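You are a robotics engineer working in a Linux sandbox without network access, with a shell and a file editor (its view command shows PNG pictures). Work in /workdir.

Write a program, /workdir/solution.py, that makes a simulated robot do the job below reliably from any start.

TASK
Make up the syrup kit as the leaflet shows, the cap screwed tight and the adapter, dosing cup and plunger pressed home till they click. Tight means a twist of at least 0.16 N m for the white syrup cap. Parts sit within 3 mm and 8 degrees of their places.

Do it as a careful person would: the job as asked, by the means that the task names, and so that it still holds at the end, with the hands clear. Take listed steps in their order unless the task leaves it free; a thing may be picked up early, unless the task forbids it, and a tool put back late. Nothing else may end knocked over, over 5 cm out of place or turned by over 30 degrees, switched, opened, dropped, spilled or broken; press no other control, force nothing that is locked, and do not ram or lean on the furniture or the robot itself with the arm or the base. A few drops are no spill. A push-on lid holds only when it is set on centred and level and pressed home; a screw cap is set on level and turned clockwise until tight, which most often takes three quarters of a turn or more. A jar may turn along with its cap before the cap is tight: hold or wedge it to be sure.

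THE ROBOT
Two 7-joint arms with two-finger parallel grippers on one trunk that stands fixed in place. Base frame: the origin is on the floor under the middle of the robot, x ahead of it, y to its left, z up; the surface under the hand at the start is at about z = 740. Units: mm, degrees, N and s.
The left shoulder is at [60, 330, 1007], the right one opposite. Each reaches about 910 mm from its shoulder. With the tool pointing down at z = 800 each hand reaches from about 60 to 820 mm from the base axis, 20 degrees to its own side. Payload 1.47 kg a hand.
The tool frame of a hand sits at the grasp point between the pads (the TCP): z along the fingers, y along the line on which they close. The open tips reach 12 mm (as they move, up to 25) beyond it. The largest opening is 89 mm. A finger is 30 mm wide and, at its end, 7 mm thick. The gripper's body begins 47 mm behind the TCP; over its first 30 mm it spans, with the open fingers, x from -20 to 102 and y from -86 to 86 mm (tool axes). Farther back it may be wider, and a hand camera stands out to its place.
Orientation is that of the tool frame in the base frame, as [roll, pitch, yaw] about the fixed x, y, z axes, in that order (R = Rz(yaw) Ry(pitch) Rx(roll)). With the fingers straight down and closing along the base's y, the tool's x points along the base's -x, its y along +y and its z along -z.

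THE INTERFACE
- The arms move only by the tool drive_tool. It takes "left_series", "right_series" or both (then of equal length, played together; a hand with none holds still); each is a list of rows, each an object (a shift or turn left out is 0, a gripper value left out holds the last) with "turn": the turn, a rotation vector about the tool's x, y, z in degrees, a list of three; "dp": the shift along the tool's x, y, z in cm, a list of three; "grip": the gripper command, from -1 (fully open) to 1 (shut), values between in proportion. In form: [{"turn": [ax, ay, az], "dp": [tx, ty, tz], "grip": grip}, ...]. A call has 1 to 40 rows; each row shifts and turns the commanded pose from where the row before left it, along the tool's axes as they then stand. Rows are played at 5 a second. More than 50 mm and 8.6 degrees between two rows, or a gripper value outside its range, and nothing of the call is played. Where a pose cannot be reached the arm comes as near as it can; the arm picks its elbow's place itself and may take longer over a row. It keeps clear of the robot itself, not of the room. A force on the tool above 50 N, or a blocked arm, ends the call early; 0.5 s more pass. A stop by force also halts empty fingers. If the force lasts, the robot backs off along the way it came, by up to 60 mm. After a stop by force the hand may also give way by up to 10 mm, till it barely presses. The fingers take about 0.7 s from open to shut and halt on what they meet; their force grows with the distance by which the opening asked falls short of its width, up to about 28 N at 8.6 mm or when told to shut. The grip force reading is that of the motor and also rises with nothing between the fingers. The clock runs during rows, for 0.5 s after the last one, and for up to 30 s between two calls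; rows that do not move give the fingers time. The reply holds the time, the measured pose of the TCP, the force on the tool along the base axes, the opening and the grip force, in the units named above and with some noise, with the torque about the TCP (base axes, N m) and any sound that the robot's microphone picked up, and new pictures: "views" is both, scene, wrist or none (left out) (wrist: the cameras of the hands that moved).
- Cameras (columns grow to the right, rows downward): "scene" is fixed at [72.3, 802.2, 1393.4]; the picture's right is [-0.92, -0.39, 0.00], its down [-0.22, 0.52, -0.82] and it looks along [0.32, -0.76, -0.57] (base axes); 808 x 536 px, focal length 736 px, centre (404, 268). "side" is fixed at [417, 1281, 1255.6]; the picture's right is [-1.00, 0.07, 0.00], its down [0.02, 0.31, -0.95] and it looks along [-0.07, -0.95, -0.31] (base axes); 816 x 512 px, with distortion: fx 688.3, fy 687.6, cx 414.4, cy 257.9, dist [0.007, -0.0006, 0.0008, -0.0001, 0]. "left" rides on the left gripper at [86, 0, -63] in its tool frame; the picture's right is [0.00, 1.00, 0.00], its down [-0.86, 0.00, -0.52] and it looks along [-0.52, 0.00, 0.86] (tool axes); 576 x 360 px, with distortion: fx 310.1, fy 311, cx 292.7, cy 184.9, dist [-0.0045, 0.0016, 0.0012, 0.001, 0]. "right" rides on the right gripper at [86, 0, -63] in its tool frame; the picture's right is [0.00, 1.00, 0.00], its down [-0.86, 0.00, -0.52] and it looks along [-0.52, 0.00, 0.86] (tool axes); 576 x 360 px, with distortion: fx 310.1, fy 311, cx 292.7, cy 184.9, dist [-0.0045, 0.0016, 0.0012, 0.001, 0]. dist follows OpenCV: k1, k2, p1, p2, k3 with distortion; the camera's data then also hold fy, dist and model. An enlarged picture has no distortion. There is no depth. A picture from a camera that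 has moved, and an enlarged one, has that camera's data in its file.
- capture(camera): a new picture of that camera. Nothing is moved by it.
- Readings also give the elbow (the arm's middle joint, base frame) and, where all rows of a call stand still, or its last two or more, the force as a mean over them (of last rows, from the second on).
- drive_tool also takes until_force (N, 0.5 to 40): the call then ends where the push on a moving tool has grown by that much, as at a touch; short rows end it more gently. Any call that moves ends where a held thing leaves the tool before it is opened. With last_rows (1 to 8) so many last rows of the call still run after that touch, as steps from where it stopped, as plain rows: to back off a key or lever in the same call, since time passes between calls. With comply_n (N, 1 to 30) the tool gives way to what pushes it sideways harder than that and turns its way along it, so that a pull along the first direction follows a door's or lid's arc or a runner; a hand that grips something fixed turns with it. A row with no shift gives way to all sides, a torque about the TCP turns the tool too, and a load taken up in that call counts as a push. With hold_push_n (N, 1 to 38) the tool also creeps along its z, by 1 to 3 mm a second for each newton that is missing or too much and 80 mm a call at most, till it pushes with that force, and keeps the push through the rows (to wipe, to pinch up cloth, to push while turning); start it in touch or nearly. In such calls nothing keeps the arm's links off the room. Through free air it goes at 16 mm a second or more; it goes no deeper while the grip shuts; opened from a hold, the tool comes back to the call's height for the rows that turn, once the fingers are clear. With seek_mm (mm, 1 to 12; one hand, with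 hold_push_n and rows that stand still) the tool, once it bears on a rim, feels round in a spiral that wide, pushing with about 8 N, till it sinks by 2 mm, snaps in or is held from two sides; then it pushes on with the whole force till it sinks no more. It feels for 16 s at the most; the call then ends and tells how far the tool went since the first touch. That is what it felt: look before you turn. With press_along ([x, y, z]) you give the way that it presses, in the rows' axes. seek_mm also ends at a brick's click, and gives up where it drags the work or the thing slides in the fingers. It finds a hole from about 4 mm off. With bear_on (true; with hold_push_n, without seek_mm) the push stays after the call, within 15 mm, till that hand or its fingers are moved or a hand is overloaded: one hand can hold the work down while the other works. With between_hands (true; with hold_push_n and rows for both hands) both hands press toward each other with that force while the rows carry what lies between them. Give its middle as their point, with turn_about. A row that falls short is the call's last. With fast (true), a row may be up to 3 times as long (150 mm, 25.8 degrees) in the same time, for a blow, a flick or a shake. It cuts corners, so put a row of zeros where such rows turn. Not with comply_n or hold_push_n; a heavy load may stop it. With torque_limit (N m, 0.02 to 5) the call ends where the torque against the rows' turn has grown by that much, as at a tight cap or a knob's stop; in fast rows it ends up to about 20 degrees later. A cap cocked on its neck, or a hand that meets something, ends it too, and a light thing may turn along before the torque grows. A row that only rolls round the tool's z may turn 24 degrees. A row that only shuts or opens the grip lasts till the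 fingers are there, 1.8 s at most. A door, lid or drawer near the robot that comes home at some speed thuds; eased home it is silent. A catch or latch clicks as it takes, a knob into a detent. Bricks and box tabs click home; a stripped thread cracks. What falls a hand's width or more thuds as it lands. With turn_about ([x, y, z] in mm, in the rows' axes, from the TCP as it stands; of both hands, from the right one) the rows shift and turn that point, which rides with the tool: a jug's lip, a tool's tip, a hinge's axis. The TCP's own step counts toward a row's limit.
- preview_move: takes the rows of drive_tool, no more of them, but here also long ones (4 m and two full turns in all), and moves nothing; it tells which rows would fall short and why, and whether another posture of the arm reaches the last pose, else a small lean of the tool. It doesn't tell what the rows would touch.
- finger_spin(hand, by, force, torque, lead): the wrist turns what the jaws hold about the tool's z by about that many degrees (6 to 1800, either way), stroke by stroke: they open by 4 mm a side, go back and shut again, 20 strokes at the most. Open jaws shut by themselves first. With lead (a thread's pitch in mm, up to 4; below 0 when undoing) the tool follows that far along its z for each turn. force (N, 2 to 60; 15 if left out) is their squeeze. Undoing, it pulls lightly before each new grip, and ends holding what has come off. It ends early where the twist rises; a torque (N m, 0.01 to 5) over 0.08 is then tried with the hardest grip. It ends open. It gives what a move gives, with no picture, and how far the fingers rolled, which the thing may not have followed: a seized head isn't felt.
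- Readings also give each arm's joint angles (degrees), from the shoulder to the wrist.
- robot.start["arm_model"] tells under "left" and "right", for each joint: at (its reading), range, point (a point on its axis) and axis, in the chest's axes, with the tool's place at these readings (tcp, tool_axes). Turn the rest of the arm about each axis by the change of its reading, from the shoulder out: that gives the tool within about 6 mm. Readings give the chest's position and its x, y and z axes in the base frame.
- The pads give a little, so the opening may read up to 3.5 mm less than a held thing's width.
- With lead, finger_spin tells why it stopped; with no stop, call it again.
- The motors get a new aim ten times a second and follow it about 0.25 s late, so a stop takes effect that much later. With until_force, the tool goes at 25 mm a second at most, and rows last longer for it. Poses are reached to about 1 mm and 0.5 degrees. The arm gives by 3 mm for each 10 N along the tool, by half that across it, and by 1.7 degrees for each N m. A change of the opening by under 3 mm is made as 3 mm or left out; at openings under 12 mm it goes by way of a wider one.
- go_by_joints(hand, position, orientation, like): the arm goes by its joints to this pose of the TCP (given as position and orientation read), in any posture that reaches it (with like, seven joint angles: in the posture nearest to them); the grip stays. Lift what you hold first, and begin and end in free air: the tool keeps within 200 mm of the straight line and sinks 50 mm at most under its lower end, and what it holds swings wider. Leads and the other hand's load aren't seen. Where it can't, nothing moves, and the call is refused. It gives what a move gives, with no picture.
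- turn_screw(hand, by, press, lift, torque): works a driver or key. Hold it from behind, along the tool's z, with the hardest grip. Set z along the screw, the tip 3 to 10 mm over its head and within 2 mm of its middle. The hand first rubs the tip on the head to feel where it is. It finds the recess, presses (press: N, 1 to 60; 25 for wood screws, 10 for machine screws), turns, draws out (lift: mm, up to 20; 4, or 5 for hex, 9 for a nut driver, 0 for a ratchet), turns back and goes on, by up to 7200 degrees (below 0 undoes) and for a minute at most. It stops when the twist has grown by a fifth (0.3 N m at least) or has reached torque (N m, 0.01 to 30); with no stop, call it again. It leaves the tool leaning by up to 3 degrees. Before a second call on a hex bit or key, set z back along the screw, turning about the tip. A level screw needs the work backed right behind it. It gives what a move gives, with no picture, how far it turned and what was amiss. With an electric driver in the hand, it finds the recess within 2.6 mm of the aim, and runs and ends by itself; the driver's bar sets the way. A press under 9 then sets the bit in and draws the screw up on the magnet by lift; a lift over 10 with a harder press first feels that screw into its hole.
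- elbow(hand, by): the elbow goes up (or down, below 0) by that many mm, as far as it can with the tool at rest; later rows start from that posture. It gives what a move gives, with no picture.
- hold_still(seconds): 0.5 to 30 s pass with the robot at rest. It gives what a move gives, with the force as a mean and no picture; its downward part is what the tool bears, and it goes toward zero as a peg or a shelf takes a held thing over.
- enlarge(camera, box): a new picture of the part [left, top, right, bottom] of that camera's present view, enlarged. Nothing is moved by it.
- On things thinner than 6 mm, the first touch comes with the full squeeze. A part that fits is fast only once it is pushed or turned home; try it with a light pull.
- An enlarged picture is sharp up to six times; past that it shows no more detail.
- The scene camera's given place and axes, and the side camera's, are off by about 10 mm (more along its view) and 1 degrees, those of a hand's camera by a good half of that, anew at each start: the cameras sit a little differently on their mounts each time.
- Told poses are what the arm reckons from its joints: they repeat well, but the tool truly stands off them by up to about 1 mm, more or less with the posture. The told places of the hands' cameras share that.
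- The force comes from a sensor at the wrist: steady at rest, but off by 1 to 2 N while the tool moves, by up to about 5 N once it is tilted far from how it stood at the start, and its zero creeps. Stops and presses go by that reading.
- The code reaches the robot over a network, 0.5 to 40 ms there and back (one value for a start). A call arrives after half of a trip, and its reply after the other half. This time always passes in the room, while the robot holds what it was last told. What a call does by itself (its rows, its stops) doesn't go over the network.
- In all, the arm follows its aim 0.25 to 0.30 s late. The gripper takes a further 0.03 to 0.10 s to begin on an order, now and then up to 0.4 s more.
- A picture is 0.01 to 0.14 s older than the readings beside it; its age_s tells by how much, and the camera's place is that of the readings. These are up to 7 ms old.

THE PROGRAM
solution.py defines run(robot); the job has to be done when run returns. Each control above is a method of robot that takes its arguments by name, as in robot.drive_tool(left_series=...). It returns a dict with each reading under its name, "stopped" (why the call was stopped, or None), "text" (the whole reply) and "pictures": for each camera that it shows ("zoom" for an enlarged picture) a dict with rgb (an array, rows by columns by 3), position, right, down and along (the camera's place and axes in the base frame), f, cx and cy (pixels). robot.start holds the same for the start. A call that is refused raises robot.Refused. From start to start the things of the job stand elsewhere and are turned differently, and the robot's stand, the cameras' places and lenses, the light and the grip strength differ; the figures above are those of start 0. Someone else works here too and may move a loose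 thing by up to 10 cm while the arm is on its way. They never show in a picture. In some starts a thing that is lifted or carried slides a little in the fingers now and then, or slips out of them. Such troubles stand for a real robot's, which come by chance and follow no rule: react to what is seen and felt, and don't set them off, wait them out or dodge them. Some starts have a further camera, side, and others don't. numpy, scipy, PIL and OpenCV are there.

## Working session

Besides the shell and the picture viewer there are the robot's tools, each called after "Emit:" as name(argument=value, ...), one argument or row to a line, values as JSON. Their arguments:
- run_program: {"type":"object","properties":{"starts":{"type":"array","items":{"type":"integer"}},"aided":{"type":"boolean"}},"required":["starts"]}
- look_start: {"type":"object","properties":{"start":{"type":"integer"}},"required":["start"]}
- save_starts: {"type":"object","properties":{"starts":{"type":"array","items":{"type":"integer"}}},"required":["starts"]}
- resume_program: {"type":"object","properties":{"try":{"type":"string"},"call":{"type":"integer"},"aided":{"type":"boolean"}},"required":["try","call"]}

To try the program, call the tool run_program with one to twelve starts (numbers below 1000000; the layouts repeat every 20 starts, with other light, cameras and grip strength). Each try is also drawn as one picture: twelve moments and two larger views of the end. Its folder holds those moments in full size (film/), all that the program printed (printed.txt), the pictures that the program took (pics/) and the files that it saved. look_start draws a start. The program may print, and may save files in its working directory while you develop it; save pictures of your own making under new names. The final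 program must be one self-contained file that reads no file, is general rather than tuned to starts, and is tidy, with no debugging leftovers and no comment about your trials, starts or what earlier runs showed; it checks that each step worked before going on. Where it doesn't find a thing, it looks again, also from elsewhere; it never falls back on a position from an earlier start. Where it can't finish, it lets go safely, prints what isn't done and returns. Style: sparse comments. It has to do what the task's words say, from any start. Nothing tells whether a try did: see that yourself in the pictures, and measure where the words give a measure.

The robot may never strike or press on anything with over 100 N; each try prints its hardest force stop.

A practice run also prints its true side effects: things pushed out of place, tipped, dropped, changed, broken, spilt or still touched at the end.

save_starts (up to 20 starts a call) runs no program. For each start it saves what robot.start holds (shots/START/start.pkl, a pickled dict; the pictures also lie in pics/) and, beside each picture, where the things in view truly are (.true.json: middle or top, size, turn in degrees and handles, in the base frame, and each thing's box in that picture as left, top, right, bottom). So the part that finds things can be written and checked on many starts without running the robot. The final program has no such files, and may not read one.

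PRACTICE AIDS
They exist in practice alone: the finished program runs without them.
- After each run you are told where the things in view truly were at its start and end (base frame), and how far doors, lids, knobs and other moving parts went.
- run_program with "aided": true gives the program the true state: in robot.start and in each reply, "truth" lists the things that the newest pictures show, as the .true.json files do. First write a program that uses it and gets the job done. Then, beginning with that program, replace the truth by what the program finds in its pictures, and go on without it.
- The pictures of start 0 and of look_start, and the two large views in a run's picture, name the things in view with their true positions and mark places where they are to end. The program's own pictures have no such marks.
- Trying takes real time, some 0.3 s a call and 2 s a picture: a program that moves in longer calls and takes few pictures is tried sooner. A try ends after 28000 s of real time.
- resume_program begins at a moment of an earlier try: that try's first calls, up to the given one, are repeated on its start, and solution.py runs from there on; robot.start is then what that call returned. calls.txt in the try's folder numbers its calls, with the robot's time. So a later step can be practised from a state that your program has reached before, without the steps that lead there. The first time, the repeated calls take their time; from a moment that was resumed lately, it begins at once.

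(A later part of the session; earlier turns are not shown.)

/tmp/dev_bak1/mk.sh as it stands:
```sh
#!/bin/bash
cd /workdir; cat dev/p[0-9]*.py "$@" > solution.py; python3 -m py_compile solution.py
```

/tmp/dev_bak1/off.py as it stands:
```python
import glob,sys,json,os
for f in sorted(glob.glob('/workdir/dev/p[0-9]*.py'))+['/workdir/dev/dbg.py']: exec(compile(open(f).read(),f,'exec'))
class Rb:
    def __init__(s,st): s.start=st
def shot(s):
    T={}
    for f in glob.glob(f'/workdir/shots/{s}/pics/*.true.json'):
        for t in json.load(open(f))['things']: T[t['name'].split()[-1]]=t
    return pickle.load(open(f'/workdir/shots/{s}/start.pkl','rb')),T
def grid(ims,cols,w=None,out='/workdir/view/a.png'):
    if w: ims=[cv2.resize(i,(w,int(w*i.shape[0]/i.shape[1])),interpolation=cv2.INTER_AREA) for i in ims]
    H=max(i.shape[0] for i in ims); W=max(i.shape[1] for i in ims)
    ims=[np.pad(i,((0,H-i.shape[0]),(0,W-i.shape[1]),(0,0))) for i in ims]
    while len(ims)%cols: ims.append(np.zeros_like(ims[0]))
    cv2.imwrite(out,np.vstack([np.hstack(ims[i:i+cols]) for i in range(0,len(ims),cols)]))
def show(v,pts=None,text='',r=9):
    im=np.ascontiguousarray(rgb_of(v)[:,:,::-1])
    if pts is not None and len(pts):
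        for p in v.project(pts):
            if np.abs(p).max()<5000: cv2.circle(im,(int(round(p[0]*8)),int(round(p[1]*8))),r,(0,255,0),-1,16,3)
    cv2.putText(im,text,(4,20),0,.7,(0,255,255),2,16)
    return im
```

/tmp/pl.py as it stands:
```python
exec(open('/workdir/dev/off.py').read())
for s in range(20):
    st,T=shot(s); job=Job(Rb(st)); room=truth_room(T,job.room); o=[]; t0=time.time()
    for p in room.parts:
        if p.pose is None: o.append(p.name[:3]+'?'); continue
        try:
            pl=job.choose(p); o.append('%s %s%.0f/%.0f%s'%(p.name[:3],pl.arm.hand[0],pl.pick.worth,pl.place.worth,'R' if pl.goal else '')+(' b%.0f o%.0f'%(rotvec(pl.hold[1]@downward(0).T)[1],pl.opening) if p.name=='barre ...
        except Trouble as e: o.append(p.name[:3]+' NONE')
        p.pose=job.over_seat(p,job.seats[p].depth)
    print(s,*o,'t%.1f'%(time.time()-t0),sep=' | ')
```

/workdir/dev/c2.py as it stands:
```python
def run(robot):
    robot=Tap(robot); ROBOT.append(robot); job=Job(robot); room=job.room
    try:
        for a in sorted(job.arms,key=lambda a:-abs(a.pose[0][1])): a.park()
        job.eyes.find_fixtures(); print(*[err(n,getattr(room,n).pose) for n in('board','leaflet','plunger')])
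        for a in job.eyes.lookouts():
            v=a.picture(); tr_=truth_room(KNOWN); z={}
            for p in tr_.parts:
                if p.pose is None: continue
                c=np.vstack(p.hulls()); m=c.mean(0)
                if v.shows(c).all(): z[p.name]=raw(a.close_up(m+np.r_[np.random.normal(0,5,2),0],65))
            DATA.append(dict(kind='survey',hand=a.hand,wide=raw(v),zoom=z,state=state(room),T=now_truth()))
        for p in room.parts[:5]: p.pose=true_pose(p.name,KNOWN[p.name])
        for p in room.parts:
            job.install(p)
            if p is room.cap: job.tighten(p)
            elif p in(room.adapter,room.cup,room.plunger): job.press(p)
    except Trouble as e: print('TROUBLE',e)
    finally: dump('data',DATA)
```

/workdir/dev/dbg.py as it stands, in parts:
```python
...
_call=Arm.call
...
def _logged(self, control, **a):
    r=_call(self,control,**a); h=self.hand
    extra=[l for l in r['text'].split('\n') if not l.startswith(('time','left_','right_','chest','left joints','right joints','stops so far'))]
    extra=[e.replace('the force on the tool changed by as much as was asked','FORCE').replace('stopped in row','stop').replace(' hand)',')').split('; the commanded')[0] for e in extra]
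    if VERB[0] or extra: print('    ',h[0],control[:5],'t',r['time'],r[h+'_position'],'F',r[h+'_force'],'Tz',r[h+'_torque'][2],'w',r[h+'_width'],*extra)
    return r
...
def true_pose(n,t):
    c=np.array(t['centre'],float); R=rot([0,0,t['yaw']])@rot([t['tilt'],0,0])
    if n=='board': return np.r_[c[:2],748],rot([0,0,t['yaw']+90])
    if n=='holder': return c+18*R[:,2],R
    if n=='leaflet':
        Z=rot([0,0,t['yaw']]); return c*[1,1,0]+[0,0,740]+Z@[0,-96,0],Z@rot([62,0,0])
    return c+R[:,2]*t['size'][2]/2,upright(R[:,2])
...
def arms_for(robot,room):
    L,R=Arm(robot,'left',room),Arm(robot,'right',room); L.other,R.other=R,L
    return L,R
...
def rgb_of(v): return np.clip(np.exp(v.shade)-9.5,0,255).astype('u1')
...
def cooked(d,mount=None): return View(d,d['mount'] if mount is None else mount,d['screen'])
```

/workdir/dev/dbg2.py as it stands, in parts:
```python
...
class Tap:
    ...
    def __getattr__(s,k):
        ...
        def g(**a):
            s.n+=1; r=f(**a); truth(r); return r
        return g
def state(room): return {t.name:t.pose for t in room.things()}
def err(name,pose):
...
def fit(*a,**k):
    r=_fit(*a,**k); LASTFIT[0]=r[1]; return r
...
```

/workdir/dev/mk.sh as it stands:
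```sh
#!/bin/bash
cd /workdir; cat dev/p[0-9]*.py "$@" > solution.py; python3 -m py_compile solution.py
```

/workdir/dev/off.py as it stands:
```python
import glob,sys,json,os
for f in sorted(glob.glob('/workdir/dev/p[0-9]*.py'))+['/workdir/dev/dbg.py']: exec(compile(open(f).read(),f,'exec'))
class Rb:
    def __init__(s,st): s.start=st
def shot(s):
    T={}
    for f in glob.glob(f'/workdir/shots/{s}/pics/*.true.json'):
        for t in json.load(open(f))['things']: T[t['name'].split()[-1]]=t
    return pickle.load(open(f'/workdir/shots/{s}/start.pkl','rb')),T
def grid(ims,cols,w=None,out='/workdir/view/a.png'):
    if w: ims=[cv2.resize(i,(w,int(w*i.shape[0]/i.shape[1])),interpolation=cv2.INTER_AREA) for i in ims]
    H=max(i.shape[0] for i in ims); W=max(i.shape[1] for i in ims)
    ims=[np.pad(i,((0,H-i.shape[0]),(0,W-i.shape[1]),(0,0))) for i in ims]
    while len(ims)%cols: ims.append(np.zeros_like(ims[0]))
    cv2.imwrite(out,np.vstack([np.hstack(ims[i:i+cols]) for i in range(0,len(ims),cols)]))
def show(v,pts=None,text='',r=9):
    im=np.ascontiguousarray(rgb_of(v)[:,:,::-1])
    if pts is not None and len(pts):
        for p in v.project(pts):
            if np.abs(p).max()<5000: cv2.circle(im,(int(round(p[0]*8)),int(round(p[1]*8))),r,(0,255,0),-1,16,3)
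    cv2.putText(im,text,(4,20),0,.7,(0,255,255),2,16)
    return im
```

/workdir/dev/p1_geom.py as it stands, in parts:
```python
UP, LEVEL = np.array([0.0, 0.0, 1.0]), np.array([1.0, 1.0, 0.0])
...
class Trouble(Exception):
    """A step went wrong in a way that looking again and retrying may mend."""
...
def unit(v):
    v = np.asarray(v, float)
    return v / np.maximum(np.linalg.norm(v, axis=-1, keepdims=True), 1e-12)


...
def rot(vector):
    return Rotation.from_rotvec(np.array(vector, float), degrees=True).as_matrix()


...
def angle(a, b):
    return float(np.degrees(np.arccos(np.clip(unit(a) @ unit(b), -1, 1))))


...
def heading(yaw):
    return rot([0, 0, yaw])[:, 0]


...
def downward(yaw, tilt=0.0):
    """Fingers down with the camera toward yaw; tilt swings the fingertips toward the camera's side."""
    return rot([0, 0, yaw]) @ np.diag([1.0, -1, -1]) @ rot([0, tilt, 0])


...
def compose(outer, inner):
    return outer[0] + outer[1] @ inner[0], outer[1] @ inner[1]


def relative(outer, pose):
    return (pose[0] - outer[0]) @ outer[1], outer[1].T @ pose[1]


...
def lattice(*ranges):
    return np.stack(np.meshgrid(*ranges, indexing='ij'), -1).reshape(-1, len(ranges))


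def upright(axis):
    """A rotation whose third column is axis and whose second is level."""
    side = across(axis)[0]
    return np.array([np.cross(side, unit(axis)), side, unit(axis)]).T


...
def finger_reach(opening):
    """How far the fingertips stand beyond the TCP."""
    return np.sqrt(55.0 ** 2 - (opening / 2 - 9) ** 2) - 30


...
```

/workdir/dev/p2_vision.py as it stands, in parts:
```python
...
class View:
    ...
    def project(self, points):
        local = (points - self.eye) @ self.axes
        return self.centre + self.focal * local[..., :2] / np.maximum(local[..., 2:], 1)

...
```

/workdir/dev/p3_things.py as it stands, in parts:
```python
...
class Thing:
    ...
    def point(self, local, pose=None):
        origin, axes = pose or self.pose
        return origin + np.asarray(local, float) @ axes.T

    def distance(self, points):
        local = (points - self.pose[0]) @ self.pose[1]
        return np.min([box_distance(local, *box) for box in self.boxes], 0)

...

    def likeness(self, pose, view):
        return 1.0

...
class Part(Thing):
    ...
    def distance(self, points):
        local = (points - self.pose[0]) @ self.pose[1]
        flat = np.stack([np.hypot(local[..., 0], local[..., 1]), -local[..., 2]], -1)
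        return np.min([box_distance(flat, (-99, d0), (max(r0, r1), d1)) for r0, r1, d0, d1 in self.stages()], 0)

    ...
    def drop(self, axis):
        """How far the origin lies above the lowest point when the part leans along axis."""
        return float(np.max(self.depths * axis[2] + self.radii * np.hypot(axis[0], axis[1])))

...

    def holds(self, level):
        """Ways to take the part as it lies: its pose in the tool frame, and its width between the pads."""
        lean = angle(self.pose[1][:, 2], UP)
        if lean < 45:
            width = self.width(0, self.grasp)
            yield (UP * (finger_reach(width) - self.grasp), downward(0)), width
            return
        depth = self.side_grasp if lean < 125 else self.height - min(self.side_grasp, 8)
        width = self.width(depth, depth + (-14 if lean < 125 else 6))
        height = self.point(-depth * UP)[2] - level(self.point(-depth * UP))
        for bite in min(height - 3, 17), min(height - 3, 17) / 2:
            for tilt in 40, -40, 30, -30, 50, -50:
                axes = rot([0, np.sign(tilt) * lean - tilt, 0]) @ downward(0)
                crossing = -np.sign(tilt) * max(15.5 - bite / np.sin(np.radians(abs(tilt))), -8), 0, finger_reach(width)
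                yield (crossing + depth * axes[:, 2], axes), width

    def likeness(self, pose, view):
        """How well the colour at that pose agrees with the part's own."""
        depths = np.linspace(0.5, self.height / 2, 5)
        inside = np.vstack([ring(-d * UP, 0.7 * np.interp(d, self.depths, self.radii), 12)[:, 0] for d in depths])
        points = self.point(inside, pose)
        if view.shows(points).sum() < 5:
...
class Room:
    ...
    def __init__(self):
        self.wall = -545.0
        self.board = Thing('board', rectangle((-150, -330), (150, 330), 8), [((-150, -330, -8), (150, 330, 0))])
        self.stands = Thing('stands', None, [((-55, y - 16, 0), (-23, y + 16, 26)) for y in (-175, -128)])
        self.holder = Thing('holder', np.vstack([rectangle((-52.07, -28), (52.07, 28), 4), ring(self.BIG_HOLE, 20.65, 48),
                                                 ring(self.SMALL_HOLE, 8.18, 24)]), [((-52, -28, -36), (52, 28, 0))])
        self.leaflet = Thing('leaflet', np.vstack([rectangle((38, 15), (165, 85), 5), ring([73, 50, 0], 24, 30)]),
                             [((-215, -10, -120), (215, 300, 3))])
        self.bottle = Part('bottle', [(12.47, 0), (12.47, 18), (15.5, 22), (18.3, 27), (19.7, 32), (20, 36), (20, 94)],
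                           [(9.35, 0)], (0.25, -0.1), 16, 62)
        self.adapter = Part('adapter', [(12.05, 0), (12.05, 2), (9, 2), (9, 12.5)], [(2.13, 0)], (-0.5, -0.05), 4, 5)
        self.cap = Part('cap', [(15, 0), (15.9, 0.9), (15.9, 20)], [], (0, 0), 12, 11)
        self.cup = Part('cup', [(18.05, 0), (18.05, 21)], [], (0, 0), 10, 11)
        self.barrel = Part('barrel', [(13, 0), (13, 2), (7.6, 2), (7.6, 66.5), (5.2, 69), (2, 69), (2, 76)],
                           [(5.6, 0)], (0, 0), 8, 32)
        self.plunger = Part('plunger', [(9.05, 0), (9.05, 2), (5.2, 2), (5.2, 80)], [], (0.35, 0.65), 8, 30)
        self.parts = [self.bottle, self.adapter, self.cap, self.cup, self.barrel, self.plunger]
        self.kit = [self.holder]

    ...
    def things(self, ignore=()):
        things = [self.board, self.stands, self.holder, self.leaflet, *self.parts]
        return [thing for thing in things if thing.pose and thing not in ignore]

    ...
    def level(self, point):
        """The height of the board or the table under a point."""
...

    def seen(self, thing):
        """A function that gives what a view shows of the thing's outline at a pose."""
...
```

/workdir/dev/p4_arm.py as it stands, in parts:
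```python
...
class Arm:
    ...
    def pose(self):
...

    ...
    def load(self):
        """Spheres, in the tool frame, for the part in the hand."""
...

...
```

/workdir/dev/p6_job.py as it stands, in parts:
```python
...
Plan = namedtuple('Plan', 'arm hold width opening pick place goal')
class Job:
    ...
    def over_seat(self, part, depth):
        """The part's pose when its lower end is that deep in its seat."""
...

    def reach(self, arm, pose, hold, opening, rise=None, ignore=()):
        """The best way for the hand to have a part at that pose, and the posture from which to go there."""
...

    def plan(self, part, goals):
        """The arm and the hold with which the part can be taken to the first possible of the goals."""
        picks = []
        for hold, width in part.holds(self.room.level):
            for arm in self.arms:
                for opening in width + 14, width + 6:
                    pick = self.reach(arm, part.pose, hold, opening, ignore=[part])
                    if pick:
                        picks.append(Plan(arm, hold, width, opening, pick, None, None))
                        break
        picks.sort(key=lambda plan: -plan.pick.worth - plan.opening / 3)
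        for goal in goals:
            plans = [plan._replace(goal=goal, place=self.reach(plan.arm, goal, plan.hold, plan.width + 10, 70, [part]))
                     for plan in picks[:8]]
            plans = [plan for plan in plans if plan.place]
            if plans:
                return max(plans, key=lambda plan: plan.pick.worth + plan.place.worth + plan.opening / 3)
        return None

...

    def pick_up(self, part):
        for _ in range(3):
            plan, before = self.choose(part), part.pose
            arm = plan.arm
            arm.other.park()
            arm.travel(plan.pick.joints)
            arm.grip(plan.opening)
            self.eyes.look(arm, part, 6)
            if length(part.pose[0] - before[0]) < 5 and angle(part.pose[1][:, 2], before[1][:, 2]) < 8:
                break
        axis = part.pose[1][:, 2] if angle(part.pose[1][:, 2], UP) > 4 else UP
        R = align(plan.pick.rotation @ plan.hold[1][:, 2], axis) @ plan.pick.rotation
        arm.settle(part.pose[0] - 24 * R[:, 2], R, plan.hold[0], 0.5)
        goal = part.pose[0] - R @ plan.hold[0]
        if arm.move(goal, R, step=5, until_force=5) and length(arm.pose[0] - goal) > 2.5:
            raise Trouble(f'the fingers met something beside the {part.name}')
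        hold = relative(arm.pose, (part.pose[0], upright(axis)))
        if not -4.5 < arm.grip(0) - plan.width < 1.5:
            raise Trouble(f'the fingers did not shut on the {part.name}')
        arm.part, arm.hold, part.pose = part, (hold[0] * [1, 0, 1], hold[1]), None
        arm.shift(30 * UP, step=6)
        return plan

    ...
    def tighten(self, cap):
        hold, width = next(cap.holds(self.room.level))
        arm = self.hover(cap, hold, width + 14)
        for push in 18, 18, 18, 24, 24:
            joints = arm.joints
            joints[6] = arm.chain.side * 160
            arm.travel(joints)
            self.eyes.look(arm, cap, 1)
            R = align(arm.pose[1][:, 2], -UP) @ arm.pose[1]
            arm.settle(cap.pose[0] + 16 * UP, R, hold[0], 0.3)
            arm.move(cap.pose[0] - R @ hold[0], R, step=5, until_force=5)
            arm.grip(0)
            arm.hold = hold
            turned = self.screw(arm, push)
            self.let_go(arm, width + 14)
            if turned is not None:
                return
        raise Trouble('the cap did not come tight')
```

View /workdir/view/a.png

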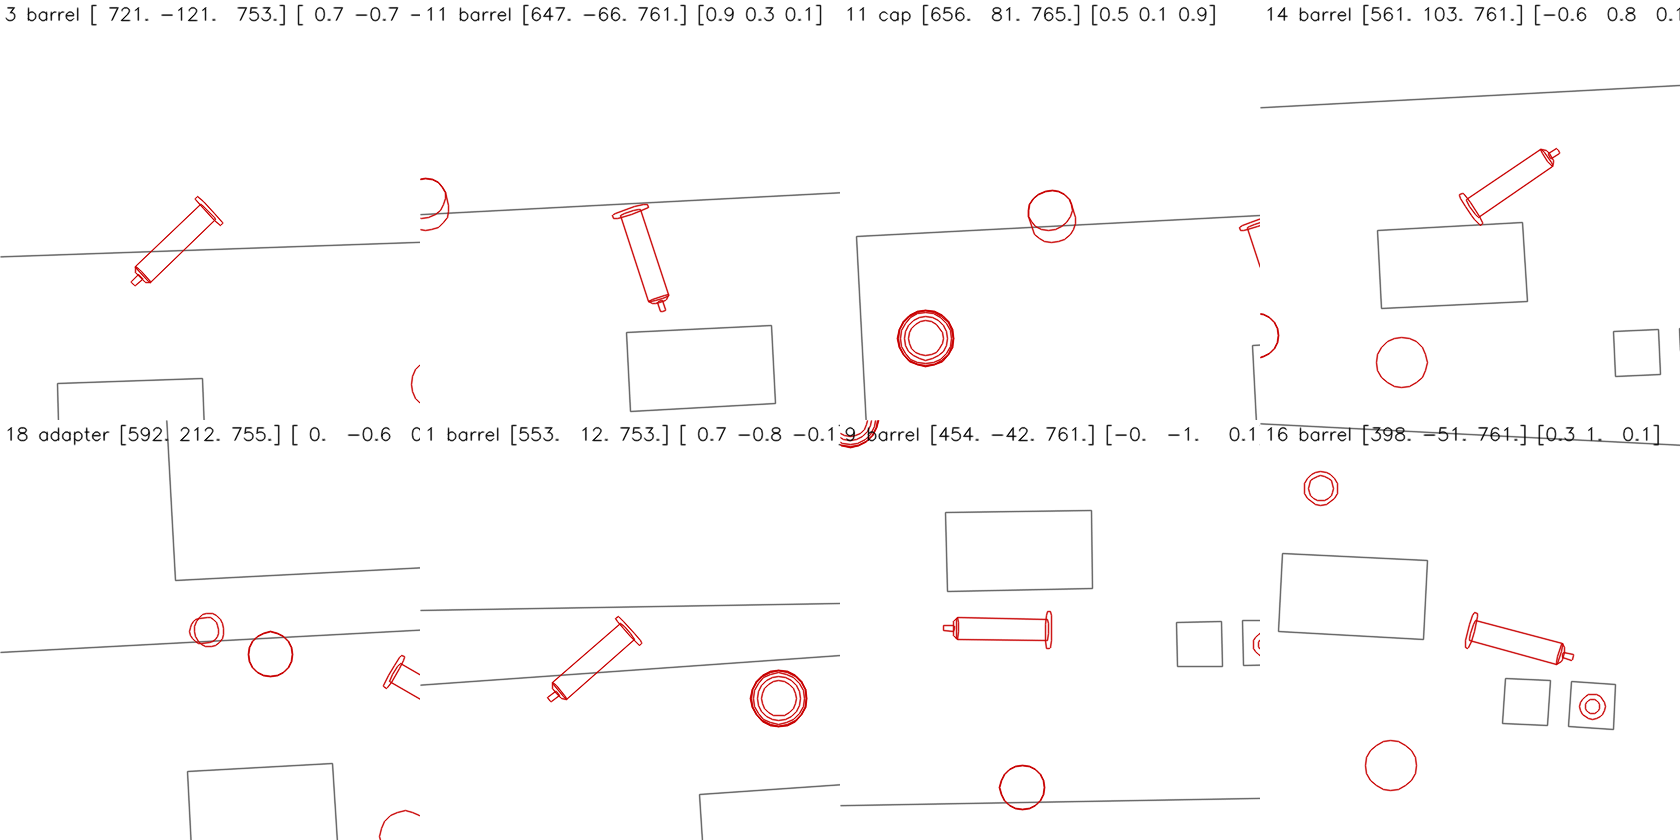

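```bash
cd /workdir; python3 - <<'EOF'
p='/workdir/dev/p3_things.py'; s=open(p).read()
a=s.index("    def holds(self"); b=s.index("    def likeness(self, pose, view):\n        \"\"\"How")
s=s[:a]+'''    def holds(self, level):
        """Ways to take the part as it stands or lies: the fingers' slant to its axis, its pose in the tool frame, its width."""
        lean = angle(self.pose[1][:, 2], UP)
        if 45 < lean < 125:
            depth, middle = self.side_grasp, self.point(-self.side_grasp * UP)
            bite = min(middle[2] - level(middle) - 3, 17)
            ways = [(lean - tilt, 0, share * bite - 15.5 * abs(np.sin(np.radians(tilt))), self.width(depth - 7, depth))
                    for tilt in (45, 35, 22, 0, -25)[:5 if self.height > 15 else 4] for share in (1, 0.6)]
        elif lean <= 45:
            depth = self.grasp
            ways = [(slant, 9 if slant else 0, 0, self.width(0, depth)) for slant in (0, 17, 34)]
        else:
            depth = max(self.height - 10, 8)
            ways = [(slant, -9, 0, self.width(depth, self.height)) for slant in (135, 155)]
        for slant, along_tips, past_axis, width in ways:
            for side in (1, -1) if slant else (1,):
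                axes = rot([0, side * slant, 0]) @ downward(0)
                origin = [side * along_tips, 0, finger_reach(width)] - axes @ [-side * past_axis, 0, -depth]
                yield slant, (origin, axes), width

'''+s[b:]
s=s.replace("(0.25, -0.1), 16, 62)","(0.25, -0.1), 16, 55)").replace("4, 5)","4, 7)").replace("12, 11)","12, 10)").replace("10, 11)","10, 10)").replace("8, 32)","8, 35)").replace("8, 30)","8, 32)")
open(p,'w').write(s)
p='/workdir/dev/p6_job.py'; s=open(p).read()
a=s.index("    def plan(self"); b=s.index("    def pick_up(")
s=s[:a]+'''    def picks(self, part, steepest):
        """The possible ways to pick a part up with the fingers slanting no more than that to its axis, the best first."""
        picks = []
        for slant, hold, width in part.holds(self.room.level):
            for arm in self.arms if slant <= steepest else ():
                for spare in 14, 6:
                    pick = self.reach(arm, part.pose, hold, width + spare, ignore=[part])
                    if pick:
                        pick = pick._replace(worth=pick.worth + spare / 3 - slant / 15)
                        picks.append(Plan(arm, hold, width, width + spare, pick, None, None))
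                        break
        return sorted(picks, key=lambda plan: -plan.pick.worth)[:10]

    def complete(self, picks, part, goal):
        """The best of the picks with which the part can be brought to the goal."""
        plans = [plan._replace(place=self.reach(plan.arm, goal, plan.hold, plan.width + 10, 70, [part])) for plan in picks]
        return max((plan for plan in plans if plan.place), key=lambda plan: plan.pick.worth + plan.place.worth, default=None)

    def free_places(self, part):
        """Poses in which the part can be put down on the board: standing before lying, and near the holder."""
        room = self.room
        spots = room.board.point(lattice(np.arange(-100, 61, 40), np.arange(-270, 271, 45), [0]))
        gaps = np.min([thing.distance(spots + 10 * UP) for thing in room.things([room.board, part])], 0)
        spots = spots[np.argsort(np.linalg.norm(spots - room.holder.pose[0], axis=1) - 6 * np.minimum(gaps, 90))[:5]]
        standing = [] if part in (room.barrel, room.plunger) else [UP]
        for axis in standing + [unit(heading(yaw) + 0.09 * UP) for yaw in (180, 120, 240, 75, 285)]:
            for spot in spots:
                yield spot + axis * LEVEL * part.height / 2 + (part.drop(axis) + 8) * UP, upright(axis)

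    def choose(self, part):
        """A plan that takes the part to its seat or, where that can't be done in one go, to a better place."""
        picks = self.picks(part, 68 if part.height > 50 else 0)
        plan = self.complete(picks, part, self.over_seat(part, self.seats[part].enough))
        if plan and plan.pick.worth > 3:
            return plan
        picks = self.picks(part, 180)
        for goal in self.free_places(part):
            detour = self.complete(picks, part, goal)
            if detour and (not plan or detour.pick.worth > plan.pick.worth + 3):
                return detour._replace(goal=goal)
            if detour:
                break
        if not plan:
            raise Trouble(f'there is no way to take the {part.name}')
        return plan

'''+s[b:]
s=s.replace("hold, width = next(cap.holds(self.room.level))","_, hold, width = next(cap.holds(self.room.level))")
open(p,'w').write(s)
EOF
sed -i "s/if p.name=='barrel' else ''))/if p.name=='barrel' or pl.goal else ''))/" /tmp/pl.py
dev/mk.sh dev/dbg.py dev/dbg2.py dev/c2.py; OMP_NUM_THREADS=1 python3 /tmp/pl.py
```

```text
0 | bot r22/17 | ada l21/14 | cap l21/17 | cup r18/16 | bar r9/16 b-50 o29 | plu r22/17 | t3.6
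1 | bot l22/17 | ada l21/14 | cap r21/17 | cup r22/16 | bar r5/9R b93 o29 | plu r22/17 | t8.4
2 | bot r22/17 | ada l21/13 | cap r21/17 | cup r22/16 | bar r8/15 b-50 o29 | plu r22/17 | t5.2
3 | bot l22/17 | ada l21/14 | cap r21/17 | cup r22/16 | bar l4/4R b-118 o29 | plu r22/17 | t7.5
4 | bot r22/17 | ada r21/14 | cap l21/17 | cup r22/16 | bar r8/15 b-50 o29 | plu r22/17 | t4.7
5 | bot l22/17 | ada r17/14 | cap l21/17 | cup l22/16 | bar l12/12 b-40 o29 | plu r22/17 | t4.0
6 | bot l22/17 | ada r21/14 | cap r21/17 | cup r22/16 | bar r7/14 b44 o29 | plu r22/17 | t4.3
7 | bot l21/17 | ada r19/14 | cap r21/17 | cup r22/16 | bar l9/13 b63 o29 | plu l22/17 | t4.6
8 | bot r22/17 | ada l21/14 | cap l21/17 | cup l22/16 | bar r11/17 b-51 o29 | plu l22/17 | t4.0
9 | bot l22/17 | ada l21/14 | cap r21/17 | cup r22/16 | bar l6/6 b-63 o29 | plu r22/17 | t4.5
10 | bot l22/17 | ada r20/14 | cap l21/17 | cup r22/16 | bar r7/15 b40 o29 | plu r22/17 | t3.8
11 | bot l22/17 | ada r21/14 | cap l16/17R b-17 o46 | cup r22/16 | bar l4/8 b-63 o29 | plu r22/17 | t6.9
12 | bot r22/17 | ada l21/14 | cap r21/17 | cup r22/16 | bar l9/15 b50 o29 | plu r22/17 | t2.8
13 | bot l22/17 | ada r21/14 | cap l21/17 | cup r22/16 | bar l15/11 b-50 o29 | plu l22/17 | t4.4
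14 | bot r22/17 | ada l21/14 | cap l21/17 | cup r20/16 | bar l7/17R b85 o29 | plu l22/17 | t7.4
15 | bot l22/17 | ada r20/14 | cap l21/17 | cup l22/16 | bar r15/14 b40 o29 | plu r22/17 | t3.3
16 | bot r22/17 | ada l21/14 | cap l21/17 | cup r22/16 | bar l6/8 b63 o29 | plu l22/17 | t3.1
17 | bot r22/17 | ada l21/14 | cap l21/17 | cup r22/16 | bar l11/7 b63 o29 | plu r22/17 | t4.0
18 | bot l22/17 | ada l12/17R b34 o38 | cap l21/17 | cup r22/16 | bar l10/16 b50 o29 | plu r22/17 | t5.4
19 | bot l22/17 | ada l20/14 | cap r21/17 | cup r22/16 | bar r10/14 b-50 o29 | plu l22/17 | t3.1
```

Emit:
run_program(
  starts=[12],
  aided=true,
)

```text
start 12: the program crashed; ended at 1 s after 1 calls; force stops 0; side effects: none; picture: runs/024_start12/film.png
truly, at the start (base frame, mm): beige kit holder middle [451.0, 43.0, 766.0], turned -93.0 degrees; brown syrup bottle middle [351.0, 102.0, 795.0], turned -47.0 degrees; oral syringe barrel middle [423.0, -48.0, 758.0], turned -134.0 degrees; teal neck adapter middle [441.0, 234.0, 754.0], turned -175.0 degrees; white syrup cap middle [376.0, 208.0, 758.0], turned -53.0 degrees; clear dosing cup middle [509.0, -56.0, 759.0], turned 81.0 degrees; purple plunger middle [373.0, -128.0, 788.0], turned -93.0 degrees; syrup work board middle [421.0, 45.0, 757.0], turned -93.0 degrees; syrup leaflet middle [744.0, 62.0, 873.0], turned -87.0 degrees
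truly, at the end (base frame, mm): beige kit holder middle [451.0, 43.0, 766.0], turned -93.0 degrees; brown syrup bottle middle [351.0, 102.0, 795.0], turned -47.0 degrees; oral syringe barrel middle [423.0, -48.0, 758.0], turned -134.0 degrees; teal neck adapter middle [441.0, 234.0, 754.0], turned -175.0 degrees; white syrup cap middle [376.0, 208.0, 758.0], turned -53.0 degrees; clear dosing cup middle [509.0, -56.0, 759.0], turned 81.0 degrees; purple plunger middle [373.0, -128.0, 788.0], turned -93.0 degrees; syrup work board middle [421.0, 45.0, 757.0], turned -93.0 degrees
Traceback (most recent call last):
  File "solution.py", line 1224, in run
    for a in sorted(job.arms,key=lambda a:-abs(a.pose[0][1])): a.park()
                                                               ~~~~~~^^
  File "solution.py", line 766, in park
    self.travel(np.append(PARKED, np.clip(self.joints[6], -150, 150)))
    ~~~~~~~~~~~^^^^^^^^^^^^^^^^^^^^^^^^^^^^^^^^^^^^^^^^^^^^^^^^^^^^^^^
  File "solution.py", line 747, in travel
    self.step_to(joints, pose if exact else tuple(v[0] for v in self.chain.forward(joints)[:2]))
    ~~~~~~~~~~~~^^^^^^^^^^^^^^^^^^^^^^^^^^^^^^^^^^^^^^^^^^^^^^^^^^^^^^^^^^^^^^^^^^^^^^^^^^^^^^^^
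  File "solution.py", line 751, in step_to
    stopped = self.call('go_by_joints', hand=self.hand, position=pose[0].tolist(), like=joints.tolist(),
  File "solution.py", line 1150, in _logged
    extra=[l for l in r['text'].split('\n') if not l.startswith(('time','left_','right_','chest','left joints','right joints','stops so far'))]
                      ~^^^^^^^^
TypeError: 'bool' object is not subscriptable
```

```bash
cd /workdir; python3 - <<'EOF'
p='dev/dbg.py'; s=open(p).read()
s=s.replace("""    r=_call(self,control,**a); h=self.hand
""","""    try: return _call(self,control,**a)
    finally: _show(self,control)
def _show(self,control):
    r=self.reply; h=self.hand
""").replace("""*extra)
    return r
""","""*extra)
""")
open(p,'w').write(s)
EOF
dev/mk.sh dev/dbg.py dev/dbg2.py dev/c2.py; wc -l solution.py dev/p*.py
```

```text
  1241 solution.py
    13 dev/p0_head.py
   197 dev/p1_geom.py
   139 dev/p2_vision.py
   220 dev/p3_things.py
   205 dev/p4_arm.py
   121 dev/p5_look.py
   248 dev/p6_job.py
  2384 total
```

Emit:
run_program(
  starts=[12],
  aided=true,
)

```text
start 12: the program ran to its end; ended at 216 s after 159 calls; force stops 0; side effects: syrup adapter is still touched; picture: runs/025_start12/film.png
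truly, at the start (base frame, mm): beige kit holder middle [451.0, 43.0, 766.0], turned -93.0 degrees; brown syrup bottle middle [351.0, 102.0, 795.0], turned -47.0 degrees; oral syringe barrel middle [423.0, -48.0, 758.0], turned -134.0 degrees; teal neck adapter middle [441.0, 234.0, 754.0], turned -175.0 degrees; white syrup cap middle [376.0, 208.0, 758.0], turned -53.0 degrees; clear dosing cup middle [509.0, -56.0, 759.0], turned 81.0 degrees; purple plunger middle [373.0, -128.0, 788.0], turned -93.0 degrees; syrup work board middle [421.0, 45.0, 757.0], turned -93.0 degrees; syrup leaflet middle [744.0, 62.0, 873.0], turned -87.0 degrees
truly, at the end (base frame, mm): beige kit holder middle [452.0, 43.0, 766.0], turned -93.0 degrees; brown syrup bottle middle [453.0, 64.0, 799.0], turned -57.0 degrees; oral syringe barrel middle [421.0, -52.0, 758.0], turned -135.0 degrees; teal neck adapter middle [455.0, 63.0, 852.0], turned 167.0 degrees; white syrup cap middle [376.0, 208.0, 758.0], turned -53.0 degrees; clear dosing cup middle [509.0, -56.0, 759.0], turned 81.0 degrees; purple plunger middle [373.0, -128.0, 788.0], turned -93.0 degrees; syrup work board middle [421.0, 45.0, 757.0], turned -93.0 degrees; syrup leaflet middle [744.0, 62.0, 873.0], turned -87.0 degrees
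mount [-5.01  0.71  5.33 -0.56  0.08 -0.28] err [0.15 1.56 0.1 ] 0.0
mount [-3.18 -3.49  4.37 -0.14 -0.19  0.63] err [ 1.57 -0.91 -0.29] 0.0
err [1.21 0.46 1.04] 0.3 err [-2.57 -1.91  5.68] 0.8 err [ 3.2  -0.06  0.54] 0.0
#90 pick_up bottle
  #99 look r bottle sup 0.87 moved [ 2.14 -0.58  0.41] 0.4 err [ 2.14 -0.58  0.41] 0.4
#103 set_in 
  #111 look r holder sup 0.91 moved [-0.19 -0.11 -0.06] 0.1 err [ 1.38 -1.03 -0.36] 0.1
  #113 look_in_hand r bottle sup 0.61 moved [-0.85  1.47  0.76] 0.9 err [ 2.23 -0.77 -0.94] 1.7
     r drive t 154.8 [452.8, 65.1, 855.2] F [-0.2, 0.1, -0.2] Tz 0.0 w 24.5 stop 19 (right): FORCE
  #127 look r bottle sup 0.45 moved [ 0.25  1.46 -0.71] 0.5 err [ 1.61 -0.54 -0.08] 0.5
#127 pick_up adapter
  #139 look l adapter sup 0.79 moved [-0.08  1.18  0.32] 1.4 err [-0.08  1.18  0.32] 1.4
#146 set_in 
  #154 look l bottle sup 0.92 moved [-1.36  1.95  0.26] 0.5 err [0.25 1.41 0.18] 0.0
  #156 look_in_hand l adapter sup 0.80 moved [-2.67 -1.22  1.02] 2.2 err [-1.94  1.66 -0.99] 3.8
     l drive t 199.1 [452.7, 66.1, 878.0] F [0.0, 0.2, 0.2] Tz 0.0 w 23.9 stop 6 (left): FORCE
     l drive t 216.2 [452.8, 64.3, 877.6] F [1.2, 1.3, 6.9] Tz 0.01 w 23.9 the left tool went since the first touch: [-1.0, -0.4, -0.2]
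TROUBLE the adapter did not go into its place
```

```bash
cd /workdir; cat > /tmp/dv.py <<'EOF'
exec(open('/workdir/dev/off.py').read())
def room_of(d):
    room=Room()
    for n,p in d['state'].items(): getattr(room,n).pose=p
    return room
def overlay(d,k,pose=None,text=None):
    room=room_of(d); th=getattr(room,d['name']); v=cooked(d['views'][k])
    return show(v,room.seen(th)(pose or d['pose'],v)[:,0],text or d['kind']+' '+d['name'],11)
if __name__=='__main__':
    D=pickle.load(open(glob.glob('/workdir/runs/%s*/data.pkl'%sys.argv[1])[0],'rb')); ims=[]
    for d in D:
        if d['kind']!='survey' and (len(sys.argv)<3 or d['name'] in sys.argv[2:]):
            ims+=[overlay(d,k) for k in range(len(d['views']))]
    grid(ims,4,480)
EOF
python3 /tmp/dv.py 025
```

```text
(no output)
```

View /workdir/view/a.png

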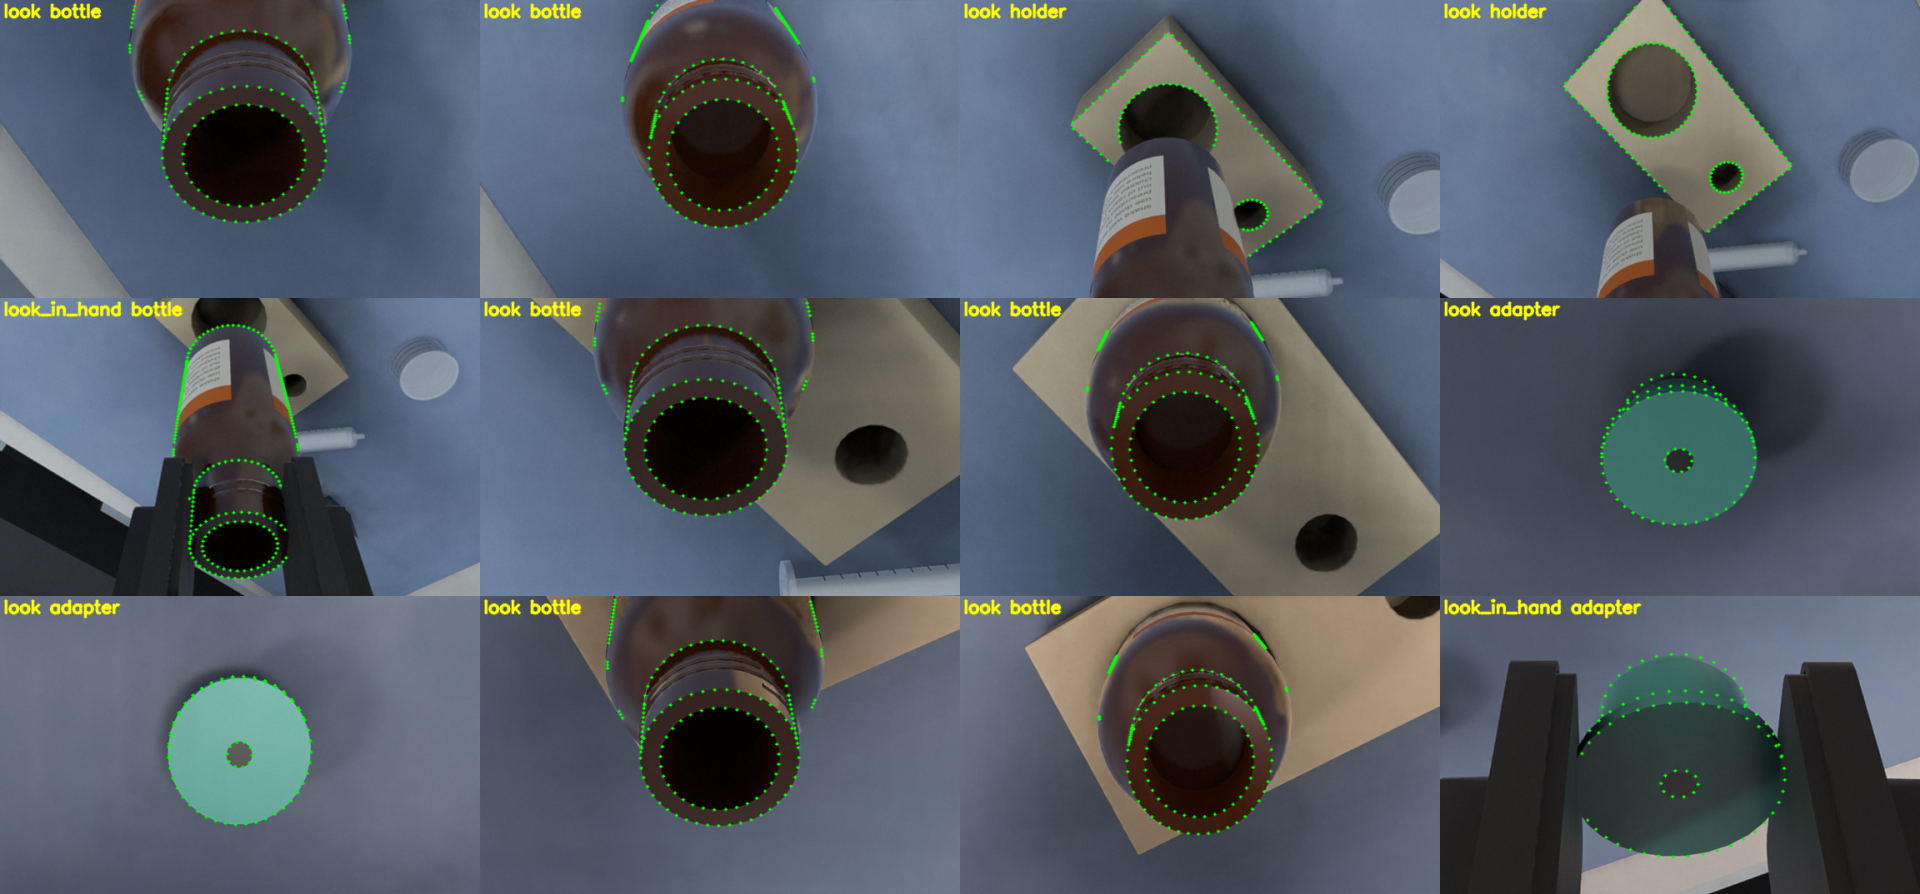

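```bash
cd /workdir; cat > /tmp/t1.py <<'EOF'
exec(open('/tmp/dv.py').read().split("if __name__")[0])
D=pickle.load(open(glob.glob('/workdir/runs/025*/data.pkl')[0],'rb'))
for d in D:
    if d['kind']=='look_in_hand':
        room=room_of(d); th=getattr(room,d['name']); v=cooked(d['views'][0]); tool=d['tool']
        print(d['name'],'hold0',d['hold'][0],d['hold'][1][:,2],'fit',relative(tool,d['pose'])[0],relative(tool,d['pose'])[1][:,2],'true',relative(tool,true_pose(d['name'],d['T'][d['name']]))[0])
        print(' cam',relative(tool,v.told)[0],relative(tool,v.told)[1].T.round(3).tolist(),v.focal,v.centre,v.size,d['views'][0]['mount'])
        p=compose(tool,d['hold'])
        for sp in([2,.7,2,1.5,4,1.5],[2,2,.1,.1,.1,.1],[2,2,2,.1,.1,.1],[5,5,5,5,5,5]):
            q,s=fit(room.seen(th),p,[v],sp,2.5,tool[1]); q,s=fit(room.seen(th),q,[v],sp,1,tool[1]); r=relative(tool,q); print('  ',sp,r[0],r[1][:,2]*57.3,round(s,2))
    if d['kind']=='look':
        room=room_of(d); th=getattr(room,d['name']); print(d['name'],d['pose'][0])
        for v in d['views']:
            q,s=fit(room.seen(th),d['pose'],[cooked(v)],[5,5,5,.1,.1,.1],1); print('   single',q[0]-d['pose'][0],round(s,2))
EOF
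python3 /tmp/t1.py
```

```text
bottle [353.14 101.42 842.41]
   single [-0.2  -0.54 -0.79] 0.95
   single [-0.06 -0.04 -0.36] 0.87
holder [452.38  41.97 783.64]
   single [-0.04 -0.02  0.08] 0.91
   single [ 0.03  0.01 -0.13] 0.99
bottle hold0 [-0.34  0.    8.69] [-0.  0. -1.] fit [-0.54  1.12  9.24] [ 0.01  0.01 -1.  ] true [-1.56 -1.01  8.31]
 cam [ 86.55   1.42 -62.6 ] [[0.001, 1.0, 0.001], [-0.857, 0.002, -0.515], [-0.515, -0.0, 0.857]] [494.4 494.4] [269.8 101.5] [576 358] [-3.18 -3.49  4.37 -0.14 -0.19  0.63]
   [2, 0.7, 2, 1.5, 4, 1.5] [-0.63  1.15  9.3 ] [  0.52   0.41 -57.3 ] 0.65
   [2, 2, 0.1, 0.1, 0.1, 0.1] [0.08 1.04 8.72] [ -0.11   0.06 -57.3 ] 0.59
   [2, 2, 2, 0.1, 0.1, 0.1] [-0.54  1.12  9.16] [ -0.07  -0.03 -57.3 ] 0.62
   [5, 5, 5, 5, 5, 5] [-0.64  1.15  9.31] [  0.52   0.41 -57.3 ] 0.65
bottle [453.61  65.46 845.92]
   single [-0.14 -0.07 -0.22] 0.94
   single [ 0.04 -0.01  0.07] 0.85
adapter [440.92 235.18 760.82]
   single [-0.07 -0.24  0.07] 0.92
   single [0.1  0.06 0.29] 0.92
bottle [452.25  67.41 846.18]
   single [ 0.16 -0.11  0.28] 0.92
   single [ 0.05 -0.01  0.37] 0.95
adapter hold0 [ 0.91  0.   20.17] [-0.01  0.   -1.  ] fit [-1.23 -1.29 20.89] [ 0.03  0.02 -1.  ] true [ 1.28 -0.81 19.9 ]
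 cam [ 86.08  -1.2  -63.05] [[0.0, 1.0, 0.001], [-0.856, 0.001, -0.517], [-0.517, -0.001, 0.856]] [1173.3 1173.3] [237.4 -83.9] [576 358] [-5.01  0.7   5.33 -0.56  0.08 -0.28]
   [2, 0.7, 2, 1.5, 4, 1.5] [-1.87 -1.33 21.42] [  2.58   1.66 -57.22] 0.8
   [2, 2, 0.1, 0.1, 0.1, 0.1] [-0.46 -1.49 20.17] [ -0.29   0.13 -57.3 ] 0.68
   [2, 2, 2, 0.1, 0.1, 0.1] [ 0.63 -1.48 18.96] [ -0.29   0.12 -57.3 ] 0.58
   [5, 5, 5, 5, 5, 5] [-2.24 -1.31 21.87] [  2.36   1.87 -57.22] 0.89
```

```bash
cd /workdir; cat > /tmp/t2.py <<'EOF'
exec(open('/workdir/dev/off.py').read())
for s in (0,5,12):
    st,T=shot(s); L,R=arms_for(Rb(st),Room())
    for a in (L,R):
        p=st['pictures'][a.hand]; print(s,relative(a.pose,(np.array(p['position']),np.eye(3)))[0],p['f'],p['cx'],p['cy'])
EOF
python3 /tmp/t2.py; sed -n '148,160p' runs/025_start12/calls.txt | cut -c1-260; ls runs/025_start12/pics | tail -4; cat runs/025_start12/pics/$(ls runs/025_start12/pics | grep -v true | grep json | tail -1)
```

```text
0 [ 86.4  -0.2 -63.1] 310.1 292.7 184.9
0 [ 86.8   0.6 -62.9] 310.1 292.7 184.9
5 [ 85.8   0.6 -63.1] 310.1 292.7 184.9
5 [ 85.3   -0.66 -62.9 ] 310.1 292.7 184.9
12 [ 85.7    0.85 -63.  ] 310.1 292.7 184.9
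12 [ 84.99  -0.81 -62.65] 310.1 292.7 184.9
148 188.8 s go_by_joints
149 189.8 s hold_still
150 189.8 s enlarge
151 191.6 s drive_tool
152 192.6 s hold_still
153 192.6 s enlarge
154 193.5 s drive_tool
155 194.8 s hold_still
156 194.8 s enlarge
157 197.4 s drive_tool
158 199.1 s drive_tool
159 216.2 s drive_tool
179_zoom.json
179_zoom.png
183_zoom.json
183_zoom.png
{"position": [528.1, 24.6, 991.3], "right": [-0.4969, -0.8678, 0.002], "down": [-0.7413, 0.4257, 0.5189], "along": [-0.4511, 0.2563, -0.8549], "f": 1173.3, "cx": 237.9, "cy": -83.4, "age_s": 0.042}
```

```bash
cd /workdir; cat > /tmp/t3.py <<'EOF'
exec(open('/tmp/dv.py').read().split("if __name__")[0])
D=pickle.load(open(glob.glob('/workdir/runs/025*/data.pkl')[0],'rb'))
d=D[-1]; room=room_of(d); th=getattr(room,d['name']); v=cooked(d['views'][0]); tool=d['tool']
p=compose(tool,(d['hold'][0],downward(0)))
q,s=fit(room.seen(th),p,[v],[2,2,.01,.01,.01,.01],2.5,tool[1]); print(relative(tool,q)[0])
im=(np.clip(rgb_of(v)/140.,0,1)**.7*255).astype('u1')[:,:,::-1]; k=3
im=cv2.resize(im,None,fx=k,fy=k,interpolation=cv2.INTER_CUBIC)
for px in v.project(room.seen(th)(q,v)[:,0]): cv2.circle(im,((px+.5)*k-.5).round().astype(int).tolist(),2,(0,0,255),-1)
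cv2.imwrite('/workdir/view/a.png',im[130:,300:1450])
EOF
python3 /tmp/t3.py
```

```text
[-0.47 -1.36 20.17]
```

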